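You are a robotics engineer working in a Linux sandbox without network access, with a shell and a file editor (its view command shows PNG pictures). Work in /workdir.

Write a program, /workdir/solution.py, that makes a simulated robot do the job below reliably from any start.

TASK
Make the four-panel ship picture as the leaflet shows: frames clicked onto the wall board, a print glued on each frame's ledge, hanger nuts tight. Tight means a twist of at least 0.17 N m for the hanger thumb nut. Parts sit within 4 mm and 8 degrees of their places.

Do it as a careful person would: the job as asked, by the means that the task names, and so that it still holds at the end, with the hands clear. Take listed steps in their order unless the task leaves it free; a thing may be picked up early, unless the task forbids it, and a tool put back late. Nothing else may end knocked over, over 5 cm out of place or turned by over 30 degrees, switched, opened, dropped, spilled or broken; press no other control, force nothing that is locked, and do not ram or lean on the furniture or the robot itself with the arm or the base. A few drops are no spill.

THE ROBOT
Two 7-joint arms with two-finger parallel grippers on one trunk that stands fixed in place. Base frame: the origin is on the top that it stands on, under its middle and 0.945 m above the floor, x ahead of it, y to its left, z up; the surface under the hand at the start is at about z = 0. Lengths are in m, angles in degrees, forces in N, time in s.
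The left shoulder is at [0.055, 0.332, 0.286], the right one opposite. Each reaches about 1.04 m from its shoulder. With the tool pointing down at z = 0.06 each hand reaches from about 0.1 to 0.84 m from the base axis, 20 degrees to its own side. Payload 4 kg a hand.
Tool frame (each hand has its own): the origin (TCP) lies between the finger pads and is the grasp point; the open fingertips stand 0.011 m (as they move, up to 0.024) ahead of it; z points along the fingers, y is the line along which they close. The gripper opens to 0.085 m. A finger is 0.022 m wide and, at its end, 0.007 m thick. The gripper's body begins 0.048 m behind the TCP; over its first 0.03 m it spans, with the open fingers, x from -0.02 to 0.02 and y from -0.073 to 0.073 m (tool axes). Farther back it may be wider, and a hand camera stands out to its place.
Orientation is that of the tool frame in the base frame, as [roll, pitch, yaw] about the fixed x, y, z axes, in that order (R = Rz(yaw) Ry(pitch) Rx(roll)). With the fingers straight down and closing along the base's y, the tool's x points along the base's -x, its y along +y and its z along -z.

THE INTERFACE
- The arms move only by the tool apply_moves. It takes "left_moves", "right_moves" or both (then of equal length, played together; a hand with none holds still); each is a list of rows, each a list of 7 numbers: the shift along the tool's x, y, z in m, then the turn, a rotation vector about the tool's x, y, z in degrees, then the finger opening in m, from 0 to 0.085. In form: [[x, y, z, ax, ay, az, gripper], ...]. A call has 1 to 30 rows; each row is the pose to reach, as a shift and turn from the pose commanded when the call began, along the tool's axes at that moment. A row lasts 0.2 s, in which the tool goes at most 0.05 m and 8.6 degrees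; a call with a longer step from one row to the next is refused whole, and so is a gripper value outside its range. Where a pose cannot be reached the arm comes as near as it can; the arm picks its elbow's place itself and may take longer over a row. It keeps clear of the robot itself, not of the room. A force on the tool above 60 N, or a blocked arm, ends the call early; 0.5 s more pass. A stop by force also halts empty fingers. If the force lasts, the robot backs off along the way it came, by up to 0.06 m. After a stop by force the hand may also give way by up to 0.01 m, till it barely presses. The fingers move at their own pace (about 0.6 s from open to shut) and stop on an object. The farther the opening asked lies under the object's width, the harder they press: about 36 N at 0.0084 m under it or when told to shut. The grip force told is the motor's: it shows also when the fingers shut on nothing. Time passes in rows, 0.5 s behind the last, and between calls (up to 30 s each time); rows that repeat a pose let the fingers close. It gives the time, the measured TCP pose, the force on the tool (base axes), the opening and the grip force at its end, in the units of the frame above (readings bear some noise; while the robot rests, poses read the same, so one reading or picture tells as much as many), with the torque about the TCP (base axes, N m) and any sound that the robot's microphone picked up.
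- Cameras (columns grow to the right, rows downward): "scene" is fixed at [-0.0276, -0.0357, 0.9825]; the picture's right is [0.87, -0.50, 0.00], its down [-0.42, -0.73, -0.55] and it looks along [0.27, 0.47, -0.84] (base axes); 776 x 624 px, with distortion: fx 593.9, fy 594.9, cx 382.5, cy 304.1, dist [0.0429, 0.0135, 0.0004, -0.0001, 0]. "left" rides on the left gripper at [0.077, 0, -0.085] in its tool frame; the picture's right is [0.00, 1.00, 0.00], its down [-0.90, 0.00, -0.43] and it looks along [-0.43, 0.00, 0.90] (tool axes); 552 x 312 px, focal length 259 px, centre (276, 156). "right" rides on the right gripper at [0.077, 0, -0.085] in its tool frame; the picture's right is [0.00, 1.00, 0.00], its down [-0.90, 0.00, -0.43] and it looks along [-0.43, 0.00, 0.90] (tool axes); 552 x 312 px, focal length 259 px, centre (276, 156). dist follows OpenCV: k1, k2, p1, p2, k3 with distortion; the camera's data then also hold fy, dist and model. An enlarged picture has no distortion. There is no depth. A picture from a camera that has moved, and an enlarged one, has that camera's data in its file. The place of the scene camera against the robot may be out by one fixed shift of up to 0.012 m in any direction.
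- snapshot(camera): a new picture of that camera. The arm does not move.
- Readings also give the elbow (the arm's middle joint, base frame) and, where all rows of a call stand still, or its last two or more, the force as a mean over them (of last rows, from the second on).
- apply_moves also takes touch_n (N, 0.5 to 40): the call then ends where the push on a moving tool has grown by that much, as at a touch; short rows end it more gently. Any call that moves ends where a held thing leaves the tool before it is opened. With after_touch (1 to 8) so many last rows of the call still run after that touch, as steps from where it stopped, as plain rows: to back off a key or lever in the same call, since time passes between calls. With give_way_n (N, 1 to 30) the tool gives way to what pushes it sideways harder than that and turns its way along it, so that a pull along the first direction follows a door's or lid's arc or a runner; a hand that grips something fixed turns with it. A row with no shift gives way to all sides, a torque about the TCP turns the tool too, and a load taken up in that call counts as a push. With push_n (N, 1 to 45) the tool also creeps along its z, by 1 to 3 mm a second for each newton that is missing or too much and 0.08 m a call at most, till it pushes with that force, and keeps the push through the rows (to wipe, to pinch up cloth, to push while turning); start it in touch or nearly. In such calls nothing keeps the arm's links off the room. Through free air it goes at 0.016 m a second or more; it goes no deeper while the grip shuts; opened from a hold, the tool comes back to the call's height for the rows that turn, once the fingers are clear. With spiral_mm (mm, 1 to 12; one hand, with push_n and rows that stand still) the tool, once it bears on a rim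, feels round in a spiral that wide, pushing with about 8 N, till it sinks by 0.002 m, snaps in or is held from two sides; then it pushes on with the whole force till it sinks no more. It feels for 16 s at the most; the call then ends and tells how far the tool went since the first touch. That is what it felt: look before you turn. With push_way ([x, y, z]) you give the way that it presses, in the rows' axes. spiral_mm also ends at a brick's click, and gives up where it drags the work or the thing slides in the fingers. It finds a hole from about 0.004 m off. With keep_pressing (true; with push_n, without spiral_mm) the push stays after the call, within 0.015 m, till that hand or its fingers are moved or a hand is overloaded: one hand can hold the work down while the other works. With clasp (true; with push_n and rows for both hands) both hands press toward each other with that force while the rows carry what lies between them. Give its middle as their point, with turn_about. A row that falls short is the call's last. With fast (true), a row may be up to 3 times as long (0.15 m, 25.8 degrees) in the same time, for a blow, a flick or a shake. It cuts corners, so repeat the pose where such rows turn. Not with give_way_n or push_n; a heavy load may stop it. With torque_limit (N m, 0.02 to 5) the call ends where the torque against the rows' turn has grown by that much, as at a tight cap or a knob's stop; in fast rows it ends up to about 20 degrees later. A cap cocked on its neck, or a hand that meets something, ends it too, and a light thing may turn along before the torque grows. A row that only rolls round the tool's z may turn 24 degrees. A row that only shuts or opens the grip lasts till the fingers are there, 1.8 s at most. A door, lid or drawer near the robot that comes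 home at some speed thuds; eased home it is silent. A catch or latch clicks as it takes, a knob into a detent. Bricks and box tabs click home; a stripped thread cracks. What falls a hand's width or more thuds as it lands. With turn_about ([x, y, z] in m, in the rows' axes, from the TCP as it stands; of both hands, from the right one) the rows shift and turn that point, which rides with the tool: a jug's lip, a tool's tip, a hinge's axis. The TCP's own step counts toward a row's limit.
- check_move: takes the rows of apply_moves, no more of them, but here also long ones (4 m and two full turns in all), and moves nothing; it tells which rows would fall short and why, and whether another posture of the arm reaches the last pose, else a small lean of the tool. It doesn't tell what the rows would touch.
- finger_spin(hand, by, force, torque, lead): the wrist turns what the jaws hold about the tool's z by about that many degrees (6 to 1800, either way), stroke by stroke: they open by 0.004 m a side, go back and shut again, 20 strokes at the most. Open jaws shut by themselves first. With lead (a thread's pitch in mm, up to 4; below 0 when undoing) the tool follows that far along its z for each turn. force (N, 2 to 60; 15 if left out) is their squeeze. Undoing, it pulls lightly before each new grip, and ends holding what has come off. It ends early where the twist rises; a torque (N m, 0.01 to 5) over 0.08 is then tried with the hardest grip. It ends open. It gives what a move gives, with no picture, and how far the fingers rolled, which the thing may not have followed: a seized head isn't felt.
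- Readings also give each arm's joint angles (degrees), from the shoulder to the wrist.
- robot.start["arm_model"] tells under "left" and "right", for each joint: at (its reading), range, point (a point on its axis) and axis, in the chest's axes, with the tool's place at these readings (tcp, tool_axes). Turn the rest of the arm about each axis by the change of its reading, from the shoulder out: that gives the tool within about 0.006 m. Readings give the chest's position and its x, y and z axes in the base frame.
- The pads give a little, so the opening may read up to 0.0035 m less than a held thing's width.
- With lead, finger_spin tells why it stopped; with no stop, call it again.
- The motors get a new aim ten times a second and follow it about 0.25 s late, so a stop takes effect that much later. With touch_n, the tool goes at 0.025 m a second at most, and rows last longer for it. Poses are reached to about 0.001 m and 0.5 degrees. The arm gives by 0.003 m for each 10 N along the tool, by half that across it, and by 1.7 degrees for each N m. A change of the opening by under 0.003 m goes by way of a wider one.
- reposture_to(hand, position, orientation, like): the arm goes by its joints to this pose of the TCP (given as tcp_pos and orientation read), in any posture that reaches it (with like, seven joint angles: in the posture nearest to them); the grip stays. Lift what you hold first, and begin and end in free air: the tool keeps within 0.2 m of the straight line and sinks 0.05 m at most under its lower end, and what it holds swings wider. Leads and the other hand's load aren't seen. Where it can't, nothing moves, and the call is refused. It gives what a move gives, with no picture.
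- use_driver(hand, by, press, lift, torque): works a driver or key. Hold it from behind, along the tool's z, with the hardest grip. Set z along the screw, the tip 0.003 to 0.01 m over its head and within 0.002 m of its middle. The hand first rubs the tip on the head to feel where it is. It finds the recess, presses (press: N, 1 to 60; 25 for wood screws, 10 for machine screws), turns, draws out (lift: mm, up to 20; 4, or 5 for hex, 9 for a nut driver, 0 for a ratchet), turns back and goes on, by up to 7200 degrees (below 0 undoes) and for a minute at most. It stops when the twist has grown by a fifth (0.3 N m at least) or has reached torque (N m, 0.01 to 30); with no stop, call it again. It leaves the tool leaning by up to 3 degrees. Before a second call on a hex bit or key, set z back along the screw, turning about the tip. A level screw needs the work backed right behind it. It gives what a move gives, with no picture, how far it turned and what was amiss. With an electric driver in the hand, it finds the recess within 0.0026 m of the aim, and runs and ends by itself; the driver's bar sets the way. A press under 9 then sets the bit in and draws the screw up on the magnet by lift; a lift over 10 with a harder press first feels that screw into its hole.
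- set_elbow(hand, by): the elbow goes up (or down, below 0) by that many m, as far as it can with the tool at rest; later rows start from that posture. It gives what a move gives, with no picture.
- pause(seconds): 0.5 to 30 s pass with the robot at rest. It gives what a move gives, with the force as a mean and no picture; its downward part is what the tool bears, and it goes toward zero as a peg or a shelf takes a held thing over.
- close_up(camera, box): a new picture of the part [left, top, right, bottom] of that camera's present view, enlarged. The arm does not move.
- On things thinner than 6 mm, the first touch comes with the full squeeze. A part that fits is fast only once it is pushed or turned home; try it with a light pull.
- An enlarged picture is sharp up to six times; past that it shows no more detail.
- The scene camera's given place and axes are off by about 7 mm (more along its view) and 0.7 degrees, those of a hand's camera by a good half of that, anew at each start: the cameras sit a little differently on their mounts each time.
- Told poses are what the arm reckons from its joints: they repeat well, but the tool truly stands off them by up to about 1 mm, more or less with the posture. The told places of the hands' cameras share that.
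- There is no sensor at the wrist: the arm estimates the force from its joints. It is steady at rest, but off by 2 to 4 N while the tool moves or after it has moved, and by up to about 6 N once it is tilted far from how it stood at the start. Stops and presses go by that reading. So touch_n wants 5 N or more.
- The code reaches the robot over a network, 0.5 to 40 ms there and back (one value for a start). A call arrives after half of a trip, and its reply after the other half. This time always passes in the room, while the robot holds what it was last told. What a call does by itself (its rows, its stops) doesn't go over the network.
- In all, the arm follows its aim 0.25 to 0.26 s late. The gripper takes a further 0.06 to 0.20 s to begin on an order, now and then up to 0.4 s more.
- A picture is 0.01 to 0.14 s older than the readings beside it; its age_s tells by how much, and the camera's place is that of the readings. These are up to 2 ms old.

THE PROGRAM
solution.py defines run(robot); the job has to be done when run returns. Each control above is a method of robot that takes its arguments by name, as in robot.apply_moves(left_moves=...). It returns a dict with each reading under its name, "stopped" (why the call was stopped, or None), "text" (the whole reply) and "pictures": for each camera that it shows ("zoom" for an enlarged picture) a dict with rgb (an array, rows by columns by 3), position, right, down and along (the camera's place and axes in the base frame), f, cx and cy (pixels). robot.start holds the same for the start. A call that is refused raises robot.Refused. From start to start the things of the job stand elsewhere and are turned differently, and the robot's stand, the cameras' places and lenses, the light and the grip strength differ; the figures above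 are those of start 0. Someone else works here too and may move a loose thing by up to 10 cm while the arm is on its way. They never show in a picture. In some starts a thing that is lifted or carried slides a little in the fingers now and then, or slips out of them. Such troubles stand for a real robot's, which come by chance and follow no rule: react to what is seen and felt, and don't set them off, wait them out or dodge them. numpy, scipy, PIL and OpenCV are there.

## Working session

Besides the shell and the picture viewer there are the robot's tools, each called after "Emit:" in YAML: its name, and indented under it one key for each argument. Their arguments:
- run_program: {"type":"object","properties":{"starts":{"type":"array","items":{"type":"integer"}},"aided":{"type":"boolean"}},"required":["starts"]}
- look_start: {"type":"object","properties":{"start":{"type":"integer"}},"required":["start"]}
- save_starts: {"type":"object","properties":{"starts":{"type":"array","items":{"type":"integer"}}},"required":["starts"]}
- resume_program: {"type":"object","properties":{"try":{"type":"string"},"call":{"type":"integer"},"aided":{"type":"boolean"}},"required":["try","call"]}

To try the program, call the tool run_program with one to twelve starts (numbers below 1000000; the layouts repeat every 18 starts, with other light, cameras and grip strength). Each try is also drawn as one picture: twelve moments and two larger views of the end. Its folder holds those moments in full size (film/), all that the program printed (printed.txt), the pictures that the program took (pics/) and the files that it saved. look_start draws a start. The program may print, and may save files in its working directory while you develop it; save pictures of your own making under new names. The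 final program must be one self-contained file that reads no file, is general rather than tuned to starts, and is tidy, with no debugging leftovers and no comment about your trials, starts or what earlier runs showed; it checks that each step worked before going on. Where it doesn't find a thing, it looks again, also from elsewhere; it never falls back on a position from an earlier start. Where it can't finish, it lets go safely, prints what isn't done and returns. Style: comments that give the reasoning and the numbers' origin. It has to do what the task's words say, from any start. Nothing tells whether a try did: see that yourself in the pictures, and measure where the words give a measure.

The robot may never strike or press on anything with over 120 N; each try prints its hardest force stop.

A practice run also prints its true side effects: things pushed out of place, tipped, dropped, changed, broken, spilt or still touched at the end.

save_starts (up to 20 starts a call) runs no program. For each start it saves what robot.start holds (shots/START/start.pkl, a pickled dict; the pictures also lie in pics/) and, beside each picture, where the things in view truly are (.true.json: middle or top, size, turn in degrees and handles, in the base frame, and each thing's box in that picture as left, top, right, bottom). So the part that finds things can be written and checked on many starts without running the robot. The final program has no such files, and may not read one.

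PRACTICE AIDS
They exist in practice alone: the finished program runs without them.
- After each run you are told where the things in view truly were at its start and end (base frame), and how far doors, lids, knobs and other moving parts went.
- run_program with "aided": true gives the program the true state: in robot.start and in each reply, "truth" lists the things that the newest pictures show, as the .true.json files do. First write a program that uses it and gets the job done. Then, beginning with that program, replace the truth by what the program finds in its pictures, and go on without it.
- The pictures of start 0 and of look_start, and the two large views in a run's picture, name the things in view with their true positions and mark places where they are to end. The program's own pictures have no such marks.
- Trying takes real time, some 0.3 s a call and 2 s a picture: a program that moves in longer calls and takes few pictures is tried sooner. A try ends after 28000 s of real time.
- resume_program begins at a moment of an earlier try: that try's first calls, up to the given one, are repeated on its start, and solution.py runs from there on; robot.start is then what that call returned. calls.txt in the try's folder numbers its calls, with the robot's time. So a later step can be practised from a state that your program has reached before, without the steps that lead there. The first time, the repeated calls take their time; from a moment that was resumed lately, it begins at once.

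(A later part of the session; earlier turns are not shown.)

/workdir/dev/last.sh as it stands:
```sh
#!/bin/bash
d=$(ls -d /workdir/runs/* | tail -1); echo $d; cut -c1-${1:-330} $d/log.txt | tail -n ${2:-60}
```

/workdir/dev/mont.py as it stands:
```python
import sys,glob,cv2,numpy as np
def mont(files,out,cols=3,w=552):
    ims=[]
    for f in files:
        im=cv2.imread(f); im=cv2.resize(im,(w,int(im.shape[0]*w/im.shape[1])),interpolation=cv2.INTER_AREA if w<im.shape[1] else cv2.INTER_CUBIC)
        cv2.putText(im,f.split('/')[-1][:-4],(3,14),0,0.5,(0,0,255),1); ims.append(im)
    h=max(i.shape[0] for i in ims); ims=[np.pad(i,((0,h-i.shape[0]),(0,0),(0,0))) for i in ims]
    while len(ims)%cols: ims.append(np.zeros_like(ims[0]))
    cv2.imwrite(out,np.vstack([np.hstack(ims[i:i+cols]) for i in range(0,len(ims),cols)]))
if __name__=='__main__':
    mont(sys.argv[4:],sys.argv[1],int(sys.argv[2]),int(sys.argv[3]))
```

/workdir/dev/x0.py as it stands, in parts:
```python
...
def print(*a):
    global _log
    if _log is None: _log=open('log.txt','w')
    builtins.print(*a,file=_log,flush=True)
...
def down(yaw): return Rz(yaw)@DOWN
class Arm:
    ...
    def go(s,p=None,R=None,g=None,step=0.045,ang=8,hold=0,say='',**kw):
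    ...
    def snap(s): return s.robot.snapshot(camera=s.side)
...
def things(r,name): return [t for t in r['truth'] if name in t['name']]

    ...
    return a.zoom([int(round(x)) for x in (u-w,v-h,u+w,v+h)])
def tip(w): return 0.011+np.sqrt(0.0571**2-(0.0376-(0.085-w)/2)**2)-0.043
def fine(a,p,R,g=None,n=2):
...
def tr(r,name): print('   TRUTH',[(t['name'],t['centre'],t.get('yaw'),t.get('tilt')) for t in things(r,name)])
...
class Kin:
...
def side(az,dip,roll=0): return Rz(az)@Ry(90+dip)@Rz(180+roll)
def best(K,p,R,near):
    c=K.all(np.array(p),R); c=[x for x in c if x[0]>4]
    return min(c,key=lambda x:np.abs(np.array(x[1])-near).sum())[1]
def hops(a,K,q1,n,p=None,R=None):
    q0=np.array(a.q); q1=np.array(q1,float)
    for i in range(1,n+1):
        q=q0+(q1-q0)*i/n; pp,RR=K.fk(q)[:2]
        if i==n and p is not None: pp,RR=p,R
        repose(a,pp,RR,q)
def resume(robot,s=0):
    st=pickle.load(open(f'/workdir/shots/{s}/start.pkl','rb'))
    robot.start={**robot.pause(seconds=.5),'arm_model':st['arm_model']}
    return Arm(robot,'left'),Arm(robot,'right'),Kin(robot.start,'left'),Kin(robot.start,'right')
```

```bash
cd /workdir; dev/last.sh 160 32; d=$(ls -d runs/* | tail -1); python3 dev/mont.py v/m.png 3 552 $(ls $d/pics/*.png | grep -v 000_ | tail -9)
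```

```text
/workdir/runs/009_start0
l t=87.2  [5 rows 0.9s] p=[0.2091 0.6413 0.097 ] err=[-0.3  0.2  1. ] rerr=[ 0.1  0.  -0.1] f=[-3.1  1.3 -0.5] tq=[0.26, -0.29, -0.35] w=0.0371 gf=21.6 q=[-20, 
l t=88.4  [3 rows 0.7s] p=[0.2092 0.6411 0.0879] err=[-0.2  0.  -0.1] rerr=[0. 0. 0.] f=[-3.   0.4  2. ] tq=[-0.02, -0.55, -0.26] w=0.0371 gf=21.3 q=[-20, 51, 2
l t=89.5  [3 rows 0.7s] p=[0.2196 0.6415 0.0872] err=[ 0.2  0.4 -0.3] rerr=[0. 0. 0.] f=[-2.9 -1.2 -0.7] tq=[0.27, -0.17, -0.51] w=0.0371 gf=21.6 q=[-20, 51, 2,
l t=90.6  [3 rows 1.4s] p=[0.2294 0.6408 0.0868] err=[ 0.  -0.3 -0.2] rerr=[0. 0. 0.] f=[-2.  -0.5  0. ] tq=[0.25, -0.22, -0.35] w=0.0371 gf=22.0 q=[-19, 52, 2,
l t=91.7  [3 rows 0.7s] p=[0.2393 0.641  0.0864] err=[-0.1 -0.1 -0.1] rerr=[0. 0. 0.] f=[-2.9 -0.5  0.4] tq=[0.23, -0.42, -0.42] w=0.0371 gf=21.7 q=[-20, 52, 0,
l t=92.8  [3 rows 0.7s] p=[0.2501 0.6413 0.086 ] err=[ 0.7  0.2 -0. ] rerr=[0. 0. 0.] f=[-2.9 -0.7 -0.7] tq=[0.26, -0.2, -0.39] w=0.0371 gf=21.6 q=[-20, 52, 0, 
l t=94.0  [3 rows 0.7s] p=[0.2595 0.6409 0.0855] err=[ 0.1 -0.2 -0. ] rerr=[0. 0. 0.] f=[-2.9  0.   0.4] tq=[0.05, -0.3, -0.34] w=0.0371 gf=21.5 q=[-19, 53, 0, 
l t=95.1  [3 rows 0.8s] p=[0.2697 0.6409 0.0849] err=[ 0.3 -0.2 -0.1] rerr=[0. 0. 0.] f=[-3.6  0.2  0.3] tq=[0.05, -0.35, -0.39] w=0.0371 gf=21.7 q=[-19, 53, 0,
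l t=96.2  [3 rows 1.4s] p=[0.2797 0.6407 0.0836] err=[ 0.3 -0.4 -0.9] rerr=[0. 0. 0.] f=[-3.   0.6 -0.7] tq=[0.11, -0.23, -0.34] w=0.0371 gf=21.2 q=[-19, 54, -1
l t=97.3  [3 rows 0.7s] p=[0.2899 0.6409 0.0832] err=[ 0.5 -0.2 -0.8] rerr=[ 0.   0.  -0.1] f=[-2.4  0.4 -0.3] tq=[0.08, -0.22, -0.24] w=0.0371 gf=21.5 q=[-18, 
l t=98.4  [3 rows 0.8s] p=[0.2993 0.6409 0.0831] err=[-0.1 -0.2 -0.4] rerr=[0. 0. 0.] f=[-4.2 -0.1 -0.6] tq=[0.13, -0.4, -0.59] w=0.0371 gf=21.6 q=[-18, 55, -1,
l t=99.6  [3 rows 0.8s] p=[0.3093 0.6402 0.0826] err=[-0.1 -0.9 -0.4] rerr=[ 0.   0.  -0.1] f=[-2.4  2.2  0.2] tq=[-0.03, -0.2, -0.15] w=0.0371 gf=20.8 q=[-18, 
l t=100.3  [1 rows 0.7s] p=[0.3095 0.6408 0.0922] err=[ 0.1 -0.3 -0.8] rerr=[0. 0. 0.] f=[-1.5  0.3  0.4] tq=[0.17, -0.33, -0.23] w=0.0371 gf=21.9 q=[-18, 54, -
l t=101.8  [4 rows 1.0s] p=[0.3096 0.6408 0.2427] err=[ 0.2 -0.3 -0.3] rerr=[ 0.  -0.  -0.1] f=[-2.4 -0.8  0.9] tq=[0.18, -0.18, -0.44] w=0.0371 gf=21.5 q=[-18,
r t=105.2  [11 rows 2.1s] p=[ 0.2997 -0.0018  0.3002] err=[-0.3 -1.8  0.2] rerr=[ 0.1 -0.   0. ] f=[ 0.5  0.9 -0.3] tq=[-0.15, 0.04, 0.04] w=0.085 gf=0.1 q=[8, 
r t=107.7  [9 rows 1.6s] p=[0.2987 0.3486 0.2506] err=[-1.3 -1.4  0.6] rerr=[-0.   0.1  0.2] f=[ 1.2 -0.6 -0.5] tq=[0.18, 0.29, 0.12] w=0.085 gf=0.1 q=[50, 55, 
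l t=109.8  [4 rows 2.0s] p=[0.2111 0.7412 0.3421] err=[ 1.7  0.1 -0.9] rerr=[-0.2 -0.1 -0. ] f=[-3.  -0.1  0.4] tq=[0.03, -0.34, -0.46] w=0.0371 gf=21.6 q=[-31,
170.8
231.8
292.9
353.9
414.9
476.0
537.0
598.0
```

View /workdir/v/m.png

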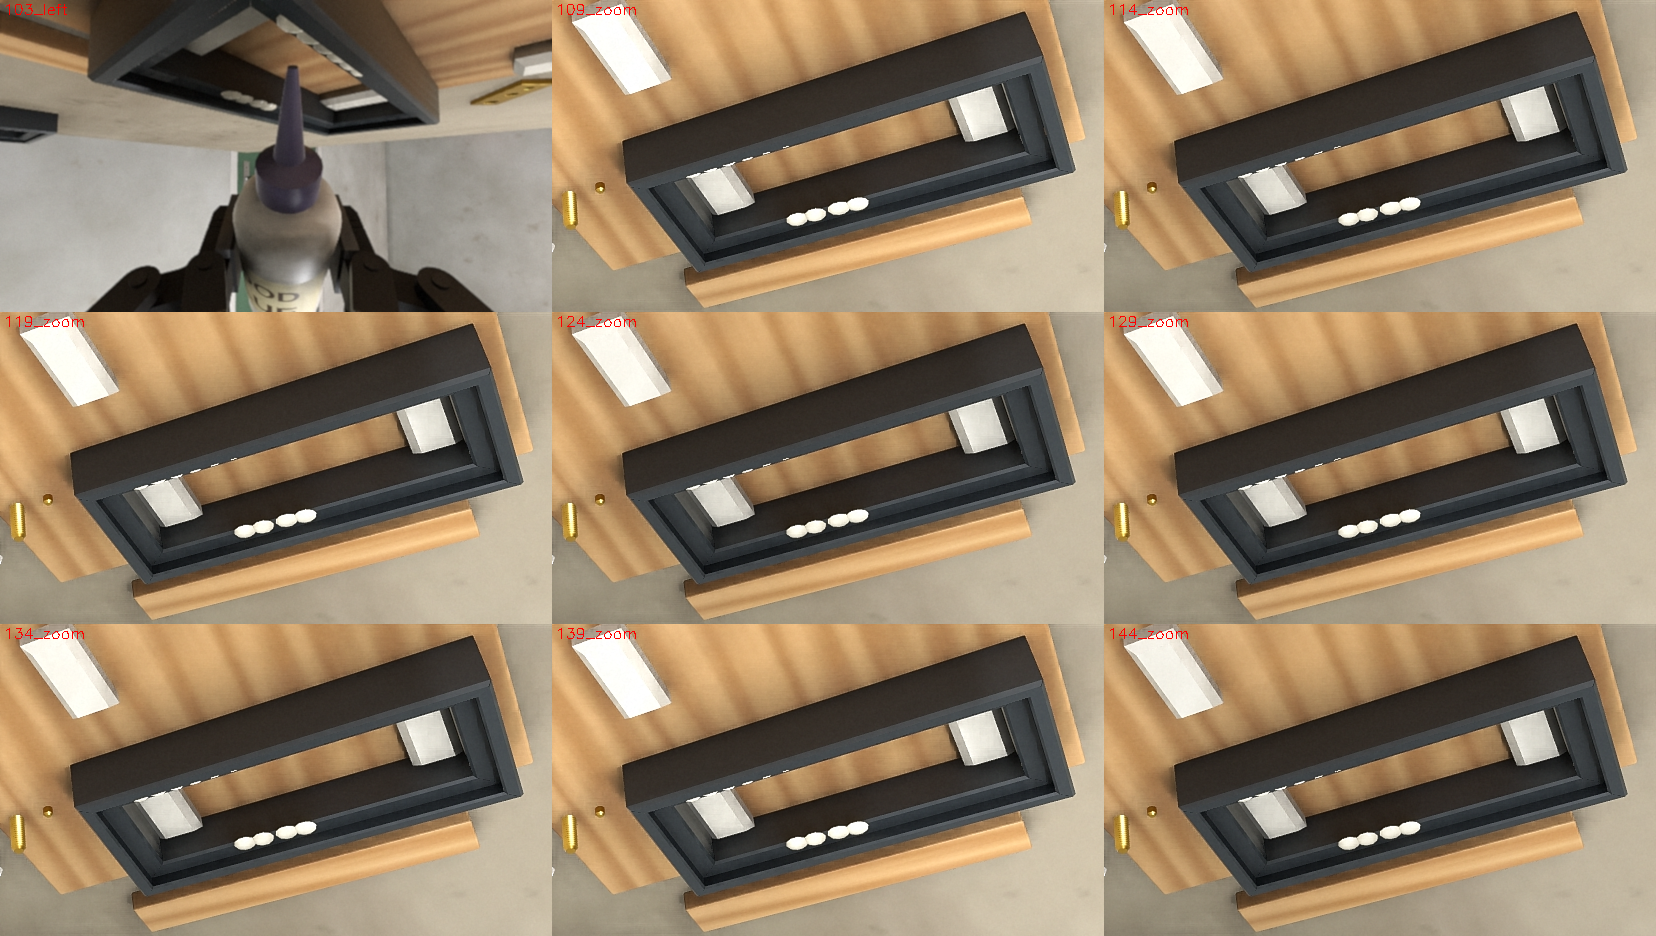

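```bash
cd /workdir; cat >> dev/x0.py <<'EOF'
def goto(a,K,p,R,near=None):
    q0=np.array(a.q); q1=np.array(best(K,np.array(p,float),R,q0 if near is None else near),float)
    hops(a,K,q1,max(1,int(np.ceil(np.abs((q1-q0)*[1,1,1,1,.7,1,.5]).max()/35))),np.array(p,float),R)
def pose_of(r,name,near):
    t=min(things(r,name),key=lambda t:np.linalg.norm(np.array(t['centre'])[:2]-near[:2])); return np.array(t['centre']),t['yaw']
def take_bottle(L,K,B,az=20,dip=20,h=.045):
    B=np.array([B[0],B[1],h]); Rg=side(az,dip)
    goto(L,K,B-Rg[:,2]*.07+[0,0,.15],Rg,[76,60,0,135,83,70,153])
    L.go(B-Rg[:,2]*.07,g=.06,hold=1); L.go(B,hold=2); L.go(g=.031); L.go(B+[0,0,.2])
    return Rg.T@[0,0,.125-h],B,Rg,np.array(L.q)
def lay(L,K,P,pyaw,F,fyaw,z0,press=10,secs=2):
    Rp=down(pyaw+90); Rf=down(fyaw+90)
    goto(L,K,[P[0],P[1],.12],Rp,[0,30,0,110,0,40,0]); L.go([P[0],P[1],.0200+tip(.058)],g=.07,hold=2); L.go(g=.054); L.go(L.cp+[0,0,.14])
    goto(L,K,[F[0],F[1],.15],Rf,[0,30,0,110,0,40,0]); L.go([F[0],F[1],z0+.022+.008+tip(.058)],hold=2); r=L.snap(); tr(r,'print')
    L.go(L.cp-[0,0,.012],step=.002,touch_n=5); r=L.snap(); tr(r,'print')
    L.go(g=.064); r=L.snap(); tr(r,'print')
    L.go(L.cp+[0,0,.03]); 
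    if press:
        L.go(g=.04); L.go(L.cp-[0,0,.035],step=.004,touch_n=5); L.go(hold=int(secs*5),push_n=press); L.go(L.cp+[0,0,.04]); r=L.snap(); tr(r,'print')
def invert(L,K,F,fyaw,name):
    Rf=down(fyaw+90)
    L.go([F[0],F[1],.08],Rf,g=.085); L.go([F[0],F[1],.0236],hold=2); L.go(g=0); L.go(L.cp+[0,0,.2])
    az=np.degrees(np.arctan2(F[1]-.33,F[0]-.06))
    q=np.array(L.q,float); q[1]=5; q[3]=70; q[5]=-35; hops(L,K,q,5); r=L.snap(); print('tool z',L.R[:,2]); tr(r,name); tr(r,'frame')
    L.go(L.cp+[0,0,.03]); r=L.snap(); tr(r,name)
EOF
cat dev/x0.py > solution.py; cat >> solution.py <<'EOF'
def run(robot):
    L=Arm(robot,'left'); R=Arm(robot,'right'); K=Kin(robot.start,'left'); KR=Kin(robot.start,'right')
    goto(R,KR,[0.37,-0.45,0.3],down(0))
    for w in (.073,.058,.022):
        L.go([.1,.66,.04],g=w,hold=3); L.go([.1,.66,0],step=.003,touch_n=6); print('TIP',w,L.p[2],tip(w))
    L.go([.1,.66,.1],g=.085)
    L.go([0.228,0.851,0.07],down(-33),hold=2); L.go([0.228,0.851,0.0236],hold=2); L.go(g=0.0); L.go(L.cp+[0,0,.02])
    L.go([0.25,0.85,0.04],down(0),hold=2); L.go([0.25,0.85,0.0236],hold=2); L.go(g=.085); L.go(L.cp+[0,0,.2]); r=L.snap(); tr(r,'frame')
    F,fy=pose_of(r,'frame',np.array([.25,.85]))
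    nz,B,Rg,qb=take_bottle(L,K,[.381,.228]); r=robot.snapshot(camera='scene'); tr(r,'print')
    hops(L,K,[60,10,0,110,50,70,qb[6]*.7],2)
    R2=side(150,25,180); C=np.array([F[0],F[1],.0165])
    goto(L,K,C+[0,0,.12]-R2@nz,R2,[-35,53,0,90,45,78,22])
    for sy in (1,-1):
        L.go(C+[-.05,sy*.026,.015]-R2@nz,hold=2); L.go(C+[-.05,sy*.026,.001]-R2@nz,hold=2); L.go(C+[.05,sy*.026,.001]-R2@nz,step=.005); L.go(L.cp+[0,0,.015]); L.snap()
    L.go(L.cp+[0,0,.15])
    hops(L,K,[60,10,0,110,50,70,qb[6]*.7],4); hops(L,K,qb,2,B+[0,0,.2],Rg)
    L.go(B+[0,0,.003],hold=2); L.go(B,hold=2); L.go(g=.06); L.go(B-Rg[:,2]*.07); L.go(L.cp+[0,0,.15]); r=robot.snapshot(camera='scene'); tr(r,'glue')
    goto(L,K,[F[0]+.05,F[1],.08],down(0),[-60,40,0,90,0,50,-100]); L.snap()
    L.go(L.cp+[0,0,.15])
    P,py=pose_of(r,'rock',np.array([0,0]))
    lay(L,K,P,py,F,fy,0)
    invert(L,K,F,fy,'rock')
EOF
```

```text
(no output)
```

Emit:
run_program:
  starts: [0]
  aided: true

```text
start 0: the program crashed; ended at 43 s after 21 calls; force stops 0; side effects: none; picture: runs/010_start0/film.png
truly, at the start (base frame, m): wall board middle [0.318, 0.5, 0.015], turned -90.0 degrees; rock print middle [0.482, 0.13, 0.021], turned -92.0 degrees; bow print middle [0.318, 0.135, 0.021], turned -92.0 degrees; stern print middle [0.479, 0.04, 0.021], turned -92.0 degrees; wave print middle [0.315, 0.045, 0.021], turned -92.0 degrees; brass wall hanger middle [0.133, 0.565, 0.002], turned 54.0 degrees; brass wall hanger middle [0.171, 0.74, 0.002], turned -70.0 degrees; small box frame middle [0.228, 0.851, 0.011], turned -123.0 degrees; small box frame middle [0.379, 0.996, 0.011], turned -2.0 degrees; small box frame middle [0.495, 0.797, 0.011], turned -86.0 degrees; small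 box frame middle [0.505, 0.951, 0.011], turned 4.0 degrees; hanger thumb nut middle [0.134, 0.235, 0.007], turned -34.0 degrees; hanger thumb nut middle [0.186, 0.298, 0.007], turned 174.0 degrees; print rest middle [0.398, 0.087, 0.009], turned -92.0 degrees; small glue bottle middle [0.381, 0.228, 0.063], turned -95.0 degrees; fourth turn button middle [0.336, -0.137, 0.026], turned to 0.0 degrees (shut 0.0, open 110.0)
truly, at the end (base frame, m): wall board middle [0.318, 0.5, 0.015], turned -90.0 degrees; rock print middle [0.482, 0.13, 0.021], turned -92.0 degrees; bow print middle [0.318, 0.135, 0.021], turned -92.0 degrees; stern print middle [0.479, 0.04, 0.021], turned -92.0 degrees; wave print middle [0.315, 0.045, 0.021], turned -92.0 degrees; brass wall hanger middle [0.133, 0.565, 0.002], turned 54.0 degrees; brass wall hanger middle [0.171, 0.74, 0.002], turned -70.0 degrees; small box frame middle [0.25, 0.851, 0.011], turned -90.0 degrees; small box frame middle [0.379, 0.996, 0.011], turned -2.0 degrees; small box frame middle [0.495, 0.797, 0.011], turned -86.0 degrees; small box frame middle [0.505, 0.951, 0.011], turned 4.0 degrees; hanger thumb nut middle [0.134, 0.235, 0.007], turned -34.0 degrees; hanger thumb nut middle [0.186, 0.298, 0.007], turned 174.0 degrees; hanger rest middle [0.32, 0.732, 0.005], turned 0.0 degrees; first turn button middle [0.336, -0.323, 0.026], turned to 0.0 degrees (shut 0.0, open 110.0); second turn button middle [0.415, -0.323, 0.026], turned to 0.0 degrees (shut 0.0, open 110.0)
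truly, parts that move: fourth turn button turns from 0 (shut) to 110 (open) degrees: 0 at the start, 0 to 0 on the way, 0 at the end; fifth turn button turns from 0 (shut) to 110 (open) degrees: 0 at the start, 0 to 0 on the way, 0 at the end; third turn button turns from 0 (shut) to 110 (open) degrees: 0 at the start, 0 to 0 on the way, 0 at the end; second turn button turns from 0 (shut) to 110 (open) degrees: 0 at the start, 0 to 0 on the way, 0 at the end; sixth turn button turns from 0 (shut) to 110 (open) degrees: 0 at the start, 0 to 0 on the way, 0 at the end; first turn button turns from 0 (shut) to 110 (open) degrees: 0 at the start, 0 to 0 on the way, 0 at the end
Traceback (most recent call last):
  File "solution.py", line 145, in run
    nz,B,Rg,qb=take_bottle(L,K,[.381,.228]); r=robot.snapshot(camera='scene'); tr(r,'print')
               ~~~~~~~~~~~^^^^^^^^^^^^^^^^^
  File "solution.py", line 118, in take_bottle
    goto(L,K,B-Rg[:,2]*.07+[0,0,.15],Rg,[76,60,0,135,83,70,153])
    ~~~~^^^^^^^^^^^^^^^^^^^^^^^^^^^^^^^^^^^^^^^^^^^^^^^^^^^^^^^^
  File "solution.py", line 112, in goto
    q0=np.array(a.q); q1=np.array(best(K,np.array(p,float),R,q0 if near is None else near),float)
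                                  ~~~~^^^^^^^^^^^^^^^^^^^^^^^^^^^^^^^^^^^^^^^^^^^^^^^^^^^^
  File "solution.py", line 100, in best
    return min(c,key=lambda x:np.abs(np.array(x[1])-near).sum())[1]
           ~~~^^^^^^^^^^^^^^^^^^^^^^^^^^^^^^^^^^^^^^^^^^^^^^^^^^
ValueError: min() iterable argument is empty
```

```bash
cd /workdir; dev/last.sh 400 200 | grep -v repose | sed -E 's/rerr=\[[^]]*\]//; s/tq=\[[^]]*\]//; s/\[[0-9]+ rows [0-9.]+s\]//' | cut -c1-200 | grep -E "TIP|TRUTH|stop=s|heard|tool z|reach"; d=$(ls -d runs/* | tail -1); python3 dev/mont.py v/m.png 4 480 $(ls $d/pics/*left.png | grep -v 000_ | tail -12)
```

```text
l t=23.1   p=[0.0998 0.6599 0.0148] err=[-0.2 -0.1 14.8]  f=[1.1 0.1 0.6]  w=0.0737 gf=0.4 q=[-76, 36, 9, 129, -19, 17, -78] stop=stopped in row 11 (left hand): the force on the tool changed by as muc
TIP 0.073 0.0148 0.015558910836981965
l t=26.8   p=[0.0998 0.6607 0.0191] err=[-0.2  0.7 19.1]  f=[ 1.1 -0.1  0.2]  w=0.0585 gf=0.0 q=[-76, 35, 10, 128, -20, 18, -77] stop=stopped in row 9 (left hand): the force on the tool changed by as 
TIP 0.058 0.0191 0.01976485294096758
l t=30.2   p=[0.1001 0.6588 0.0236] err=[ 0.1 -1.2 23.6]  f=[-1.2 -0.6  1.3]  w=0.0222 gf=0.1 q=[-75, 34, 11, 129, -20, 18, -77] stop=stopped in row 8 (left hand): the force on the tool changed by as 
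TIP 0.022 0.0236 0.02477323312970646
   TRUTH [('small box frame', [0.25, 0.851, 0.011], -90.0, 0), ('small box frame', [0.379, 0.996, 0.011], -2.0, 0), ('small box frame', [0.495, 0.797, 0.011], -86.0, 0), ('small box frame', [0.505, 0.
```

View /workdir/v/m.png

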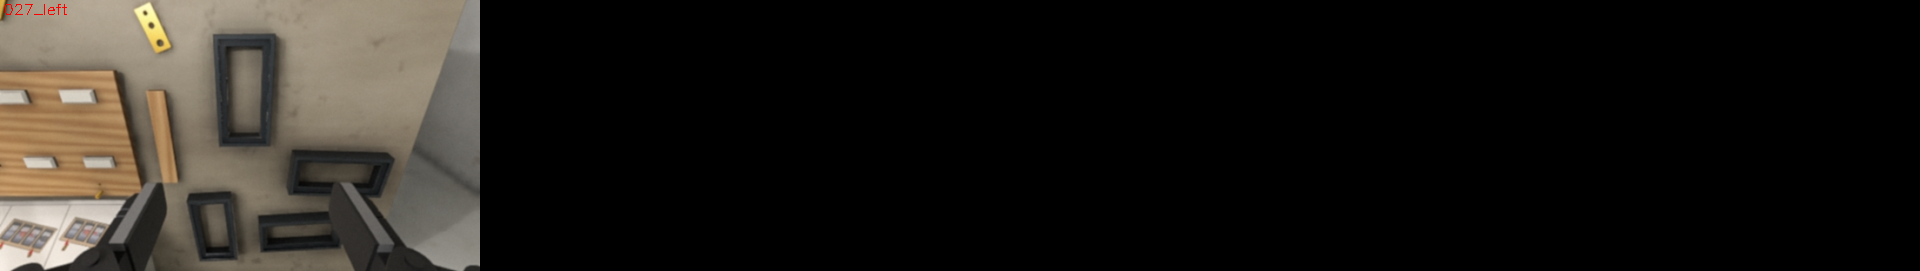

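```bash
cd /workdir; python3 - <<'EOF'
s=open('dev/x0.py').read()
s=s.replace("def tip(w): return 0.011+","def tip(w): return 0.0103+")
s=s.replace("def take_bottle(L,K,B,az=20,dip=20,h=.045):","def take_bottle(L,K,B,az=35,dip=22,h=.045):")
s=s.replace("""    goto(L,K,B-Rg[:,2]*.07+[0,0,.15],Rg,[76,60,0,135,83,70,153])
    L.go(B-Rg[:,2]*.07,g=.06,hold=1); L.go(B,hold=2);""","""    goto(L,K,B+[0,0,.15],Rg,[76,60,0,135,-100,-70,-20])
    L.go(B,hold=2,g=.07);""")
open('dev/x0.py','w').write(s)
EOF
cat dev/x0.py > solution.py; cat >> solution.py <<'EOF'
def run(robot):
    L,R,K,KR=resume(robot); r=L.snap()
    F,fy=pose_of(r,'frame',np.array([.25,.85]))
    L.go(L.cp+[0,-.1,.1])
    nz,B,Rg,qb=take_bottle(L,K,[.381,.228]); r=robot.snapshot(camera='scene'); tr(r,'print')
    via=[60,10,0,110,-100,-70,60]
    hops(L,K,via,3)
    R2=side(150,25,180); C=np.array([F[0],F[1],.0165])
    hops(L,K,[30,10,0,90,-70,-10,60],3); hops(L,K,[10,10,0,90,20,30,30],3)
    goto(L,K,C+[0,0,.12]-R2@nz,R2,[-35,53,0,90,45,78,22])
    for sy in (1,-1):
        L.go(C+[-.05,sy*.026,.015]-R2@nz,hold=2); L.go(C+[-.05,sy*.026,.001]-R2@nz,hold=2); L.go(C+[.05,sy*.026,.001]-R2@nz,step=.005); L.go(L.cp+[0,0,.015]); L.snap()
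    L.go(L.cp+[0,0,.15])
    hops(L,K,[10,10,0,90,20,30,30],3); hops(L,K,[30,10,0,90,-70,-10,60],3); hops(L,K,via,3); hops(L,K,qb,3,B+[0,0,.2],Rg)
    L.go(B+[0,0,.003],hold=2); L.go(B,hold=2); L.go(g=.07); L.go(L.cp+[0,0,.2]); r=robot.snapshot(camera='scene'); tr(r,'glue')
    hops(L,K,[30,10,0,90,-70,-10,0],3)
    goto(L,K,[F[0]+.05,F[1],.08],down(0),[-60,40,0,90,0,50,-100]); L.snap()
    L.go(L.cp+[0,0,.15])
    P,py=pose_of(r,'rock',np.array([0,0]))
    lay(L,K,P,py,F,fy,0)
    invert(L,K,F,fy,'rock')
EOF
cat > dev/ev.sh <<'EOF'
#!/bin/bash
/workdir/dev/last.sh 900 400 | sed -E 's/rerr=\[[^]]*\]//; s/tq=\[[^]]*\]//; s/\[[0-9]+ rows [0-9.]+s\]//' | cut -c1-${1:-220} | grep -vE "stop= \[\]$" | tail -${2:-40}
EOF
chmod +x dev/ev.sh; tail -1 runs/010_start0/calls.txt
```

```text
21 42.9 s snapshot
```

Emit:
resume_program:
  try: "010_start0"
  call: 21
  aided: true

```text
start 0: the program ran to its end; ended at 209 s after 94 calls; force stops 21, the hardest at 87 N; side effects: sp frame2 on the floor; sp frame3 on the floor; sp frame0 is still touched; picture: runs/011_start0/film.png
truly, at the start (base frame, m): wall board middle [0.318, 0.5, 0.015], turned -90.0 degrees; rock print middle [0.482, 0.13, 0.021], turned -92.0 degrees; bow print middle [0.318, 0.135, 0.021], turned -92.0 degrees; stern print middle [0.479, 0.04, 0.021], turned -92.0 degrees; wave print middle [0.315, 0.045, 0.021], turned -92.0 degrees; brass wall hanger middle [0.133, 0.565, 0.002], turned 54.0 degrees; brass wall hanger middle [0.171, 0.74, 0.002], turned -70.0 degrees; small box frame middle [0.228, 0.851, 0.011], turned -123.0 degrees; small box frame middle [0.379, 0.996, 0.011], turned -2.0 degrees; small box frame middle [0.495, 0.797, 0.011], turned -86.0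 degrees; small box frame middle [0.505, 0.951, 0.011], turned 4.0 degrees; hanger thumb nut middle [0.134, 0.235, 0.007], turned -34.0 degrees; hanger thumb nut middle [0.186, 0.298, 0.007], turned 174.0 degrees; print rest middle [0.398, 0.087, 0.009], turned -92.0 degrees; small glue bottle middle [0.381, 0.228, 0.063], turned -95.0 degrees; fourth turn button middle [0.336, -0.137, 0.026], turned to 0.0 degrees (shut 0.0, open 110.0)
truly, at the end (base frame, m): wall board middle [0.318, 0.5, 0.015], turned -90.0 degrees; rock print middle [0.468, 0.031, 0.015], turned -95.0 degrees; bow print middle [0.319, 0.091, 0.021], turned -97.0 degrees; stern print middle [0.471, -0.019, 0.021], turned -99.0 degrees; wave print middle [0.309, 0.001, 0.021], turned -97.0 degrees; brass wall hanger middle [0.133, 0.565, 0.002], turned 54.0 degrees; small box frame middle [0.239, 0.843, 1.059], turned 45.0 degrees; small box frame middle [0.376, 0.997, 0.011], turned -2.0 degrees; hanger thumb nut middle [0.134, 0.235, 0.007], turned -34.0 degrees; hanger thumb nut middle [0.186, 0.298, 0.007], turned 174.0 degrees; first turn button middle [0.336, -0.323, 0.026], turned to 0.0 degrees (shut 0.0, open 110.0); second turn button middle [0.415, -0.323, 0.026], turned to 0.0 degrees (shut 0.0, open 110.0); long walnut moulding middle [0.365, -0.325, 0.011], turned 0.0 degrees; sixth turn button middle [0.375, -0.261, 0.026], turned to 0.0 degrees (shut 0.0, open 110.0); short walnut moulding middle [0.365, -0.263, 0.011], turned 0.0 degrees; third turn button middle [0.375, -0.199, 0.026], turned to 0.0 degrees (shut 0.0, open 110.0)
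truly, parts that move: fourth turn button turns from 0 (shut) to 110 (open) degrees: 0 at the start, 0 to 0 on the way, 0 at the end; fifth turn button turns from 0 (shut) to 110 (open) degrees: 0 at the start, 0 to 0 on the way, 0 at the end; third turn button turns from 0 (shut) to 110 (open) degrees: 0 at the start, 0 to 0 on the way, 0 at the end; second turn button turns from 0 (shut) to 110 (open) degrees: 0 at the start, 0 to 0 on the way, 0 at the end; sixth turn button turns from 0 (shut) to 110 (open) degrees: 0 at the start, 0 to 0 on the way, 0 at the end; first turn button turns from 0 (shut) to 110 (open) degrees: 0 at the start, 0 to 0 on the way, 0 at the end
```

```bash
cd /workdir; dev/ev.sh; d=$(ls -d runs/* | tail -1); python3 dev/mont.py v/m.png 4 480 $(ls $d/pics/*left.png | grep -v 000_ | tail -9)
```

```text
l t=144.3 repose 0.6s p=[0.6333 0.0011 0.515 ] err=[-130.3 -261.9  127.1]  f=[-10.1   8.    0.3]  w=0.071 gf=3.2 q=[35, 9, 7, 98, -71, 3, -1] stop=stopped (left hand): the arm was blocked (hand on something outside);  ['
l t=144.9 repose 0.4s p=[ 0.6315 -0.0023  0.5176] err=[ -29.4 -619.   301.3]  f=[-3.8  0.9 -0.1]  w=0.0718 gf=0.0 q=[32, 9, 3, 98, -75, 2, 3] stop=stopped (left hand): the held thing left the tool; the commanded pose  ['
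l t=146.8 repose 1.8s p=[0.6281 0.009  0.5029] err=[ 328.1 -842.   422.9]  f=[-4.1  3.2  0. ]  w=0.0706 gf=0.9 q=[20, 9, -5, 98, -76, 11, 7] stop=stopped (left hand): the force on the tool passed its limit at 60 N (t ['s
l t=148.2   p=[0.5147 0.091  0.5506] err=[ 214.7 -760.   320.6]  f=[-0.3  0.7 -1. ]  w=0.0698 gf=0.0 q=[17, -11, 0, 109, -53, 22, -17] stop= ['stops so far: 22, the hardest at 87 N']
l t=151.9 repose 1.5s p=[0.5256 0.0385 0.3999] err=[-0.  -0.2 -0.4]  f=[0.  0.6 0.5]  w=0.0698 gf=0.0 q=[22, 4, 0, 104, -35, 32, 43] stop= ['stops so far: 22, the hardest at 87 N']
l t=155.6 repose 1.6s p=[0.5058 0.0323 0.248 ] err=[-0.   0.5 -0.4]  f=[-0.7  1.   0.7]  w=0.0698 gf=0.1 q=[26, 20, -2, 98, -16, 41, 102] stop= ['stops so far: 22, the hardest at 87 N']
l t=159.3 repose 2.6s p=[0.4771 0.0721 0.1196] err=[ 0.1  0.1 -0.4]  f=[0.5 0.  0. ]  w=0.0698 gf=0.0 q=[29, 36, -3, 93, 2, 51, 163] stop= ['stops so far: 22, the hardest at 87 N']
l t=161.2   p=[0.4692 0.0743 0.0514] err=[-7.8  2.3 12.3]  f=[-23.9   6.6  30.3]  w=0.076 gf=13.5 q=[32, 42, -3, 98, 7, 41, 155] stop= ['stops so far: 22, the hardest at 87 N']
l t=163.8   p=[0.4683 0.0757 0.0525] err=[-8.7  3.7 13.4]  f=[-25.5   7.4  31.7]  w=0.0597 gf=10.4 q=[31, 42, -3, 98, 7, 41, 155] stop= ['stops so far: 22, the hardest at 87 N']
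l t=165.8   p=[0.4767 0.0724 0.179 ] err=[-0.3  0.4 -0.1]  f=[ 0.1 -0.2 -0.7]  w=0.0542 gf=0.1 q=[27, 32, -7, 89, 4, 60, 161] stop= ['stops so far: 22, the hardest at 87 N']
l t=169.9 repose 2.1s p=[0.5376 0.2606 0.1806] err=[-26.2 -13.7   7.8]  f=[-36.9 -19.4  21. ]  w=0.0523 gf=0.1 q=[4, 31, -6, 89, 3, 60, 94] stop= ['stops so far: 22, the hardest at 87 N']
l t=174.0 repose 2.6s p=[0.5545 0.4997 0.1703] err=[-0.3 -1.7  4.3]  f=[-5.  -4.4  6.6]  w=0.0577 gf=1.7 q=[-20, 35, -2, 84, 2, 60, 26] stop= ['stops so far: 22, the hardest at 87 N']
l t=178.1 repose 3.6s p=[0.4448 0.7083 0.1586] err=[-0.3 -0.3 -0.1]  f=[-0.9 -1.4  0.4]  w=0.0542 gf=0.0 q=[-45, 38, 0, 79, 0, 62, -41] stop= ['heard: thud, thud, thud', 'stops so far: 22, the hardest at 87 N']
l t=182.3 repose 1.9s p=[0.25   0.8514 0.1503] err=[0.  0.4 0.3]  f=[ 0.   0.4 -0.5]  w=0.0542 gf=0.1 q=[-70, 41, 0, 76, 0, 63, -110] stop= ['stops so far: 22, the hardest at 87 N']
l t=183.8   p=[0.2499 0.8507 0.0486] err=[-0.1 -0.3 -0.5]  f=[-0.9  0.3 -0.2]  w=0.0542 gf=0.0 q=[-70, 49, 0, 82, 0, 49, -110] stop= ['stops so far: 22, the hardest at 87 N']
   TRUTH [('rock print', [0.468, 0.031, 0.015], -95.0, 12), ('bow print', [0.319, 0.091, 0.021], -97.0, 0), ('stern print', [0.471, -0.019, 0.021], -99.0, 0), ('wave print', [0.309, 0.001, 0.021], -97.0, 0)]
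l t=185.7   p=[0.2502 0.8513 0.0415] err=[0.2 0.3 4.4]  f=[ 0.  -1.2  0.1]  w=0.0542 gf=0.2 q=[-70, 49, 0, 82, 0, 48, -110] stop=stopped in row 6 (left hand): the force on the tool changed by as much ['stops so far: 22, 
   TRUTH [('rock print', [0.468, 0.031, 0.015], -95.0, 12), ('bow print', [0.319, 0.091, 0.021], -97.0, 0), ('stern print', [0.471, -0.019, 0.021], -99.0, 0), ('wave print', [0.309, 0.001, 0.021], -97.0, 0)]
l t=186.6   p=[0.2502 0.8513 0.0414] err=[ 0.   0.  -0.1]  f=[-0.2 -0.3 -0.3]  w=0.0644 gf=0.1 q=[-70, 49, 0, 82, 0, 48, -110] stop= ['stops so far: 22, the hardest at 87 N']
   TRUTH [('rock print', [0.468, 0.031, 0.015], -95.0, 12), ('bow print', [0.319, 0.091, 0.021], -97.0, 0), ('stern print', [0.471, -0.019, 0.021], -99.0, 0), ('wave print', [0.309, 0.001, 0.021], -97.0, 0)]
l t=187.5   p=[0.2499 0.851  0.0718] err=[-0.3 -0.3  0.3]  f=[ 0.2 -0.2  0.4]  w=0.0644 gf=0.1 q=[-70, 47, 0, 81, 0, 52, -110] stop= ['stops so far: 22, the hardest at 87 N']
l t=188.6   p=[0.25   0.851  0.0713] err=[-0.2 -0.3 -0.2]  f=[0.3 0.4 0.3]  w=0.0406 gf=0.1 q=[-70, 47, 0, 81, 0, 52, -110] stop= ['stops so far: 22, the hardest at 87 N']
l t=190.9   p=[0.2501 0.8509 0.0388] err=[-0.1 -0.4  2.3]  f=[-0.2 -0.6  3.2]  w=0.0406 gf=0.8 q=[-70, 50, 1, 82, -1, 48, -109] stop= ['stops so far: 22, the hardest at 87 N']
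l t=193.6   p=[0.2502 0.8512 0.0387] err=[ 0.  -0.1  2.2]  f=[-2.3 -3.6 10.6]  w=0.0413 gf=2.0 q=[-70, 50, 1, 82, -1, 48, -109] stop= ['stops so far: 22, the hardest at 87 N']
l t=194.4   p=[0.2499 0.8505 0.072 ] err=[-0.3 -0.7 -6.7]  f=[-0.3 -1.2 -0.4]  w=0.0406 gf=0.0 q=[-69, 47, 2, 81, -2, 52, -109] stop= ['stops so far: 22, the hardest at 87 N']
   TRUTH [('rock print', [0.468, 0.031, 0.015], -95.0, 12), ('bow print', [0.319, 0.091, 0.021], -97.0, 0), ('stern print', [0.471, -0.019, 0.021], -99.0, 0), ('wave print', [0.309, 0.001, 0.021], -97.0, 0)]
l t=195.1   p=[0.25   0.8511 0.0745] err=[ 0.   0.1 -5.5]  f=[-0.1  0.2 -0.7]  w=0.085 gf=0.1 q=[-69, 46, 2, 81, -1, 52, -109] stop= ['stops so far: 22, the hardest at 87 N']
l t=196.4   p=[0.2497 0.8504 0.0179] err=[-0.3 -0.6 -5.7]  f=[-0.4  0.4  0.7]  w=0.085 gf=0.0 q=[-69, 51, 2, 83, -2, 45, -108] stop= ['stops so far: 22, the hardest at 87 N']
l t=198.1   p=[0.2496 0.8504 0.0183] err=[-0.4 -0.6 -5.3]  f=[-0.9 -1.4  0. ]  w=0.0733 gf=35.4 q=[-69, 52, 2, 83, -2, 46, -108] stop= ['stops so far: 22, the hardest at 87 N']
l t=199.6   p=[0.2495 0.8502 0.2177] err=[-0.5 -0.8 -5.9]  f=[-1.3  0.3 -1.6]  w=0.0733 gf=35.7 q=[-69, 37, 1, 70, -1, 73, -109] stop= ['stops so far: 22, the hardest at 87 N']
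l t=201.4 repose 1.1s p=[0.2877 0.9592 0.3141] err=[ 0.6  0.3 -0.3]  f=[-0.8 -0.9 -0.8]  w=0.0733 gf=35.4 q=[-70, 31, 1, 70, -1, 51, -109] stop= ['stops so far: 22, the hardest at 87 N']
l t=203.2 repose 1.1s p=[0.3111 1.0297 0.4709] err=[ 0.   0.2 -0.6]  f=[-2.5 -0.7 -0.8]  w=0.0733 gf=35.5 q=[-69, 24, 3, 70, -3, 30, -108] stop= ['stops so far: 22, the hardest at 87 N']
l t=205.1 repose 1.3s p=[0.3121 1.0383 0.6649] err=[-0.3  0.6  0.1]  f=[-2.  -1.1  1.4]  w=0.0733 gf=35.6 q=[-69, 18, 2, 70, -1, 8, -109] stop= ['stops so far: 22, the hardest at 87 N']
l t=206.9 repose 1.8s p=[0.2869 0.9728 0.8614] err=[-0.3  0.1  0.9]  f=[-4.8 -0.6  1.3]  w=0.0733 gf=35.1 q=[-71, 12, 0, 70, -2, -13, -108] stop= ['stops so far: 22, the hardest at 87 N']
l t=208.7 repose 1.2s p=[0.2373 0.8393 1.0234] err=[-0.2 -0.3  0. ]  f=[-5.2  1.6 -0.2]  w=0.0733 gf=35.6 q=[-71, 5, -1, 70, -1, -35, -108] stop= ['stops so far: 22, the hardest at 87 N']
tool z [0.20232304 0.61223311 0.76435332]
   TRUTH [('rock print', [0.468, 0.031, 0.015], -95.0, 12)]
   TRUTH [('small box frame', [0.24, 0.843, 1.03], 45.0, 140), ('small box frame', [0.376, 0.997, 0.011], -2.0, 0), ('small box frame', [0.552, 1.432, -0.934], -5.0, 0), ('small box frame', [0.494, 1.279, -0.934], 32.0, 
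l t=209.5   p=[0.2372 0.8397 1.0528] err=[-0.3  0.1 -0.6]  f=[-4.8  2.6  0.8]  w=0.0733 gf=35.7 q=[-71, 6, 0, 63, -2, -29, -108] stop= ['stops so far: 22, the hardest at 87 N']
   TRUTH [('rock print', [0.468, 0.031, 0.015], -95.0, 12)]
```

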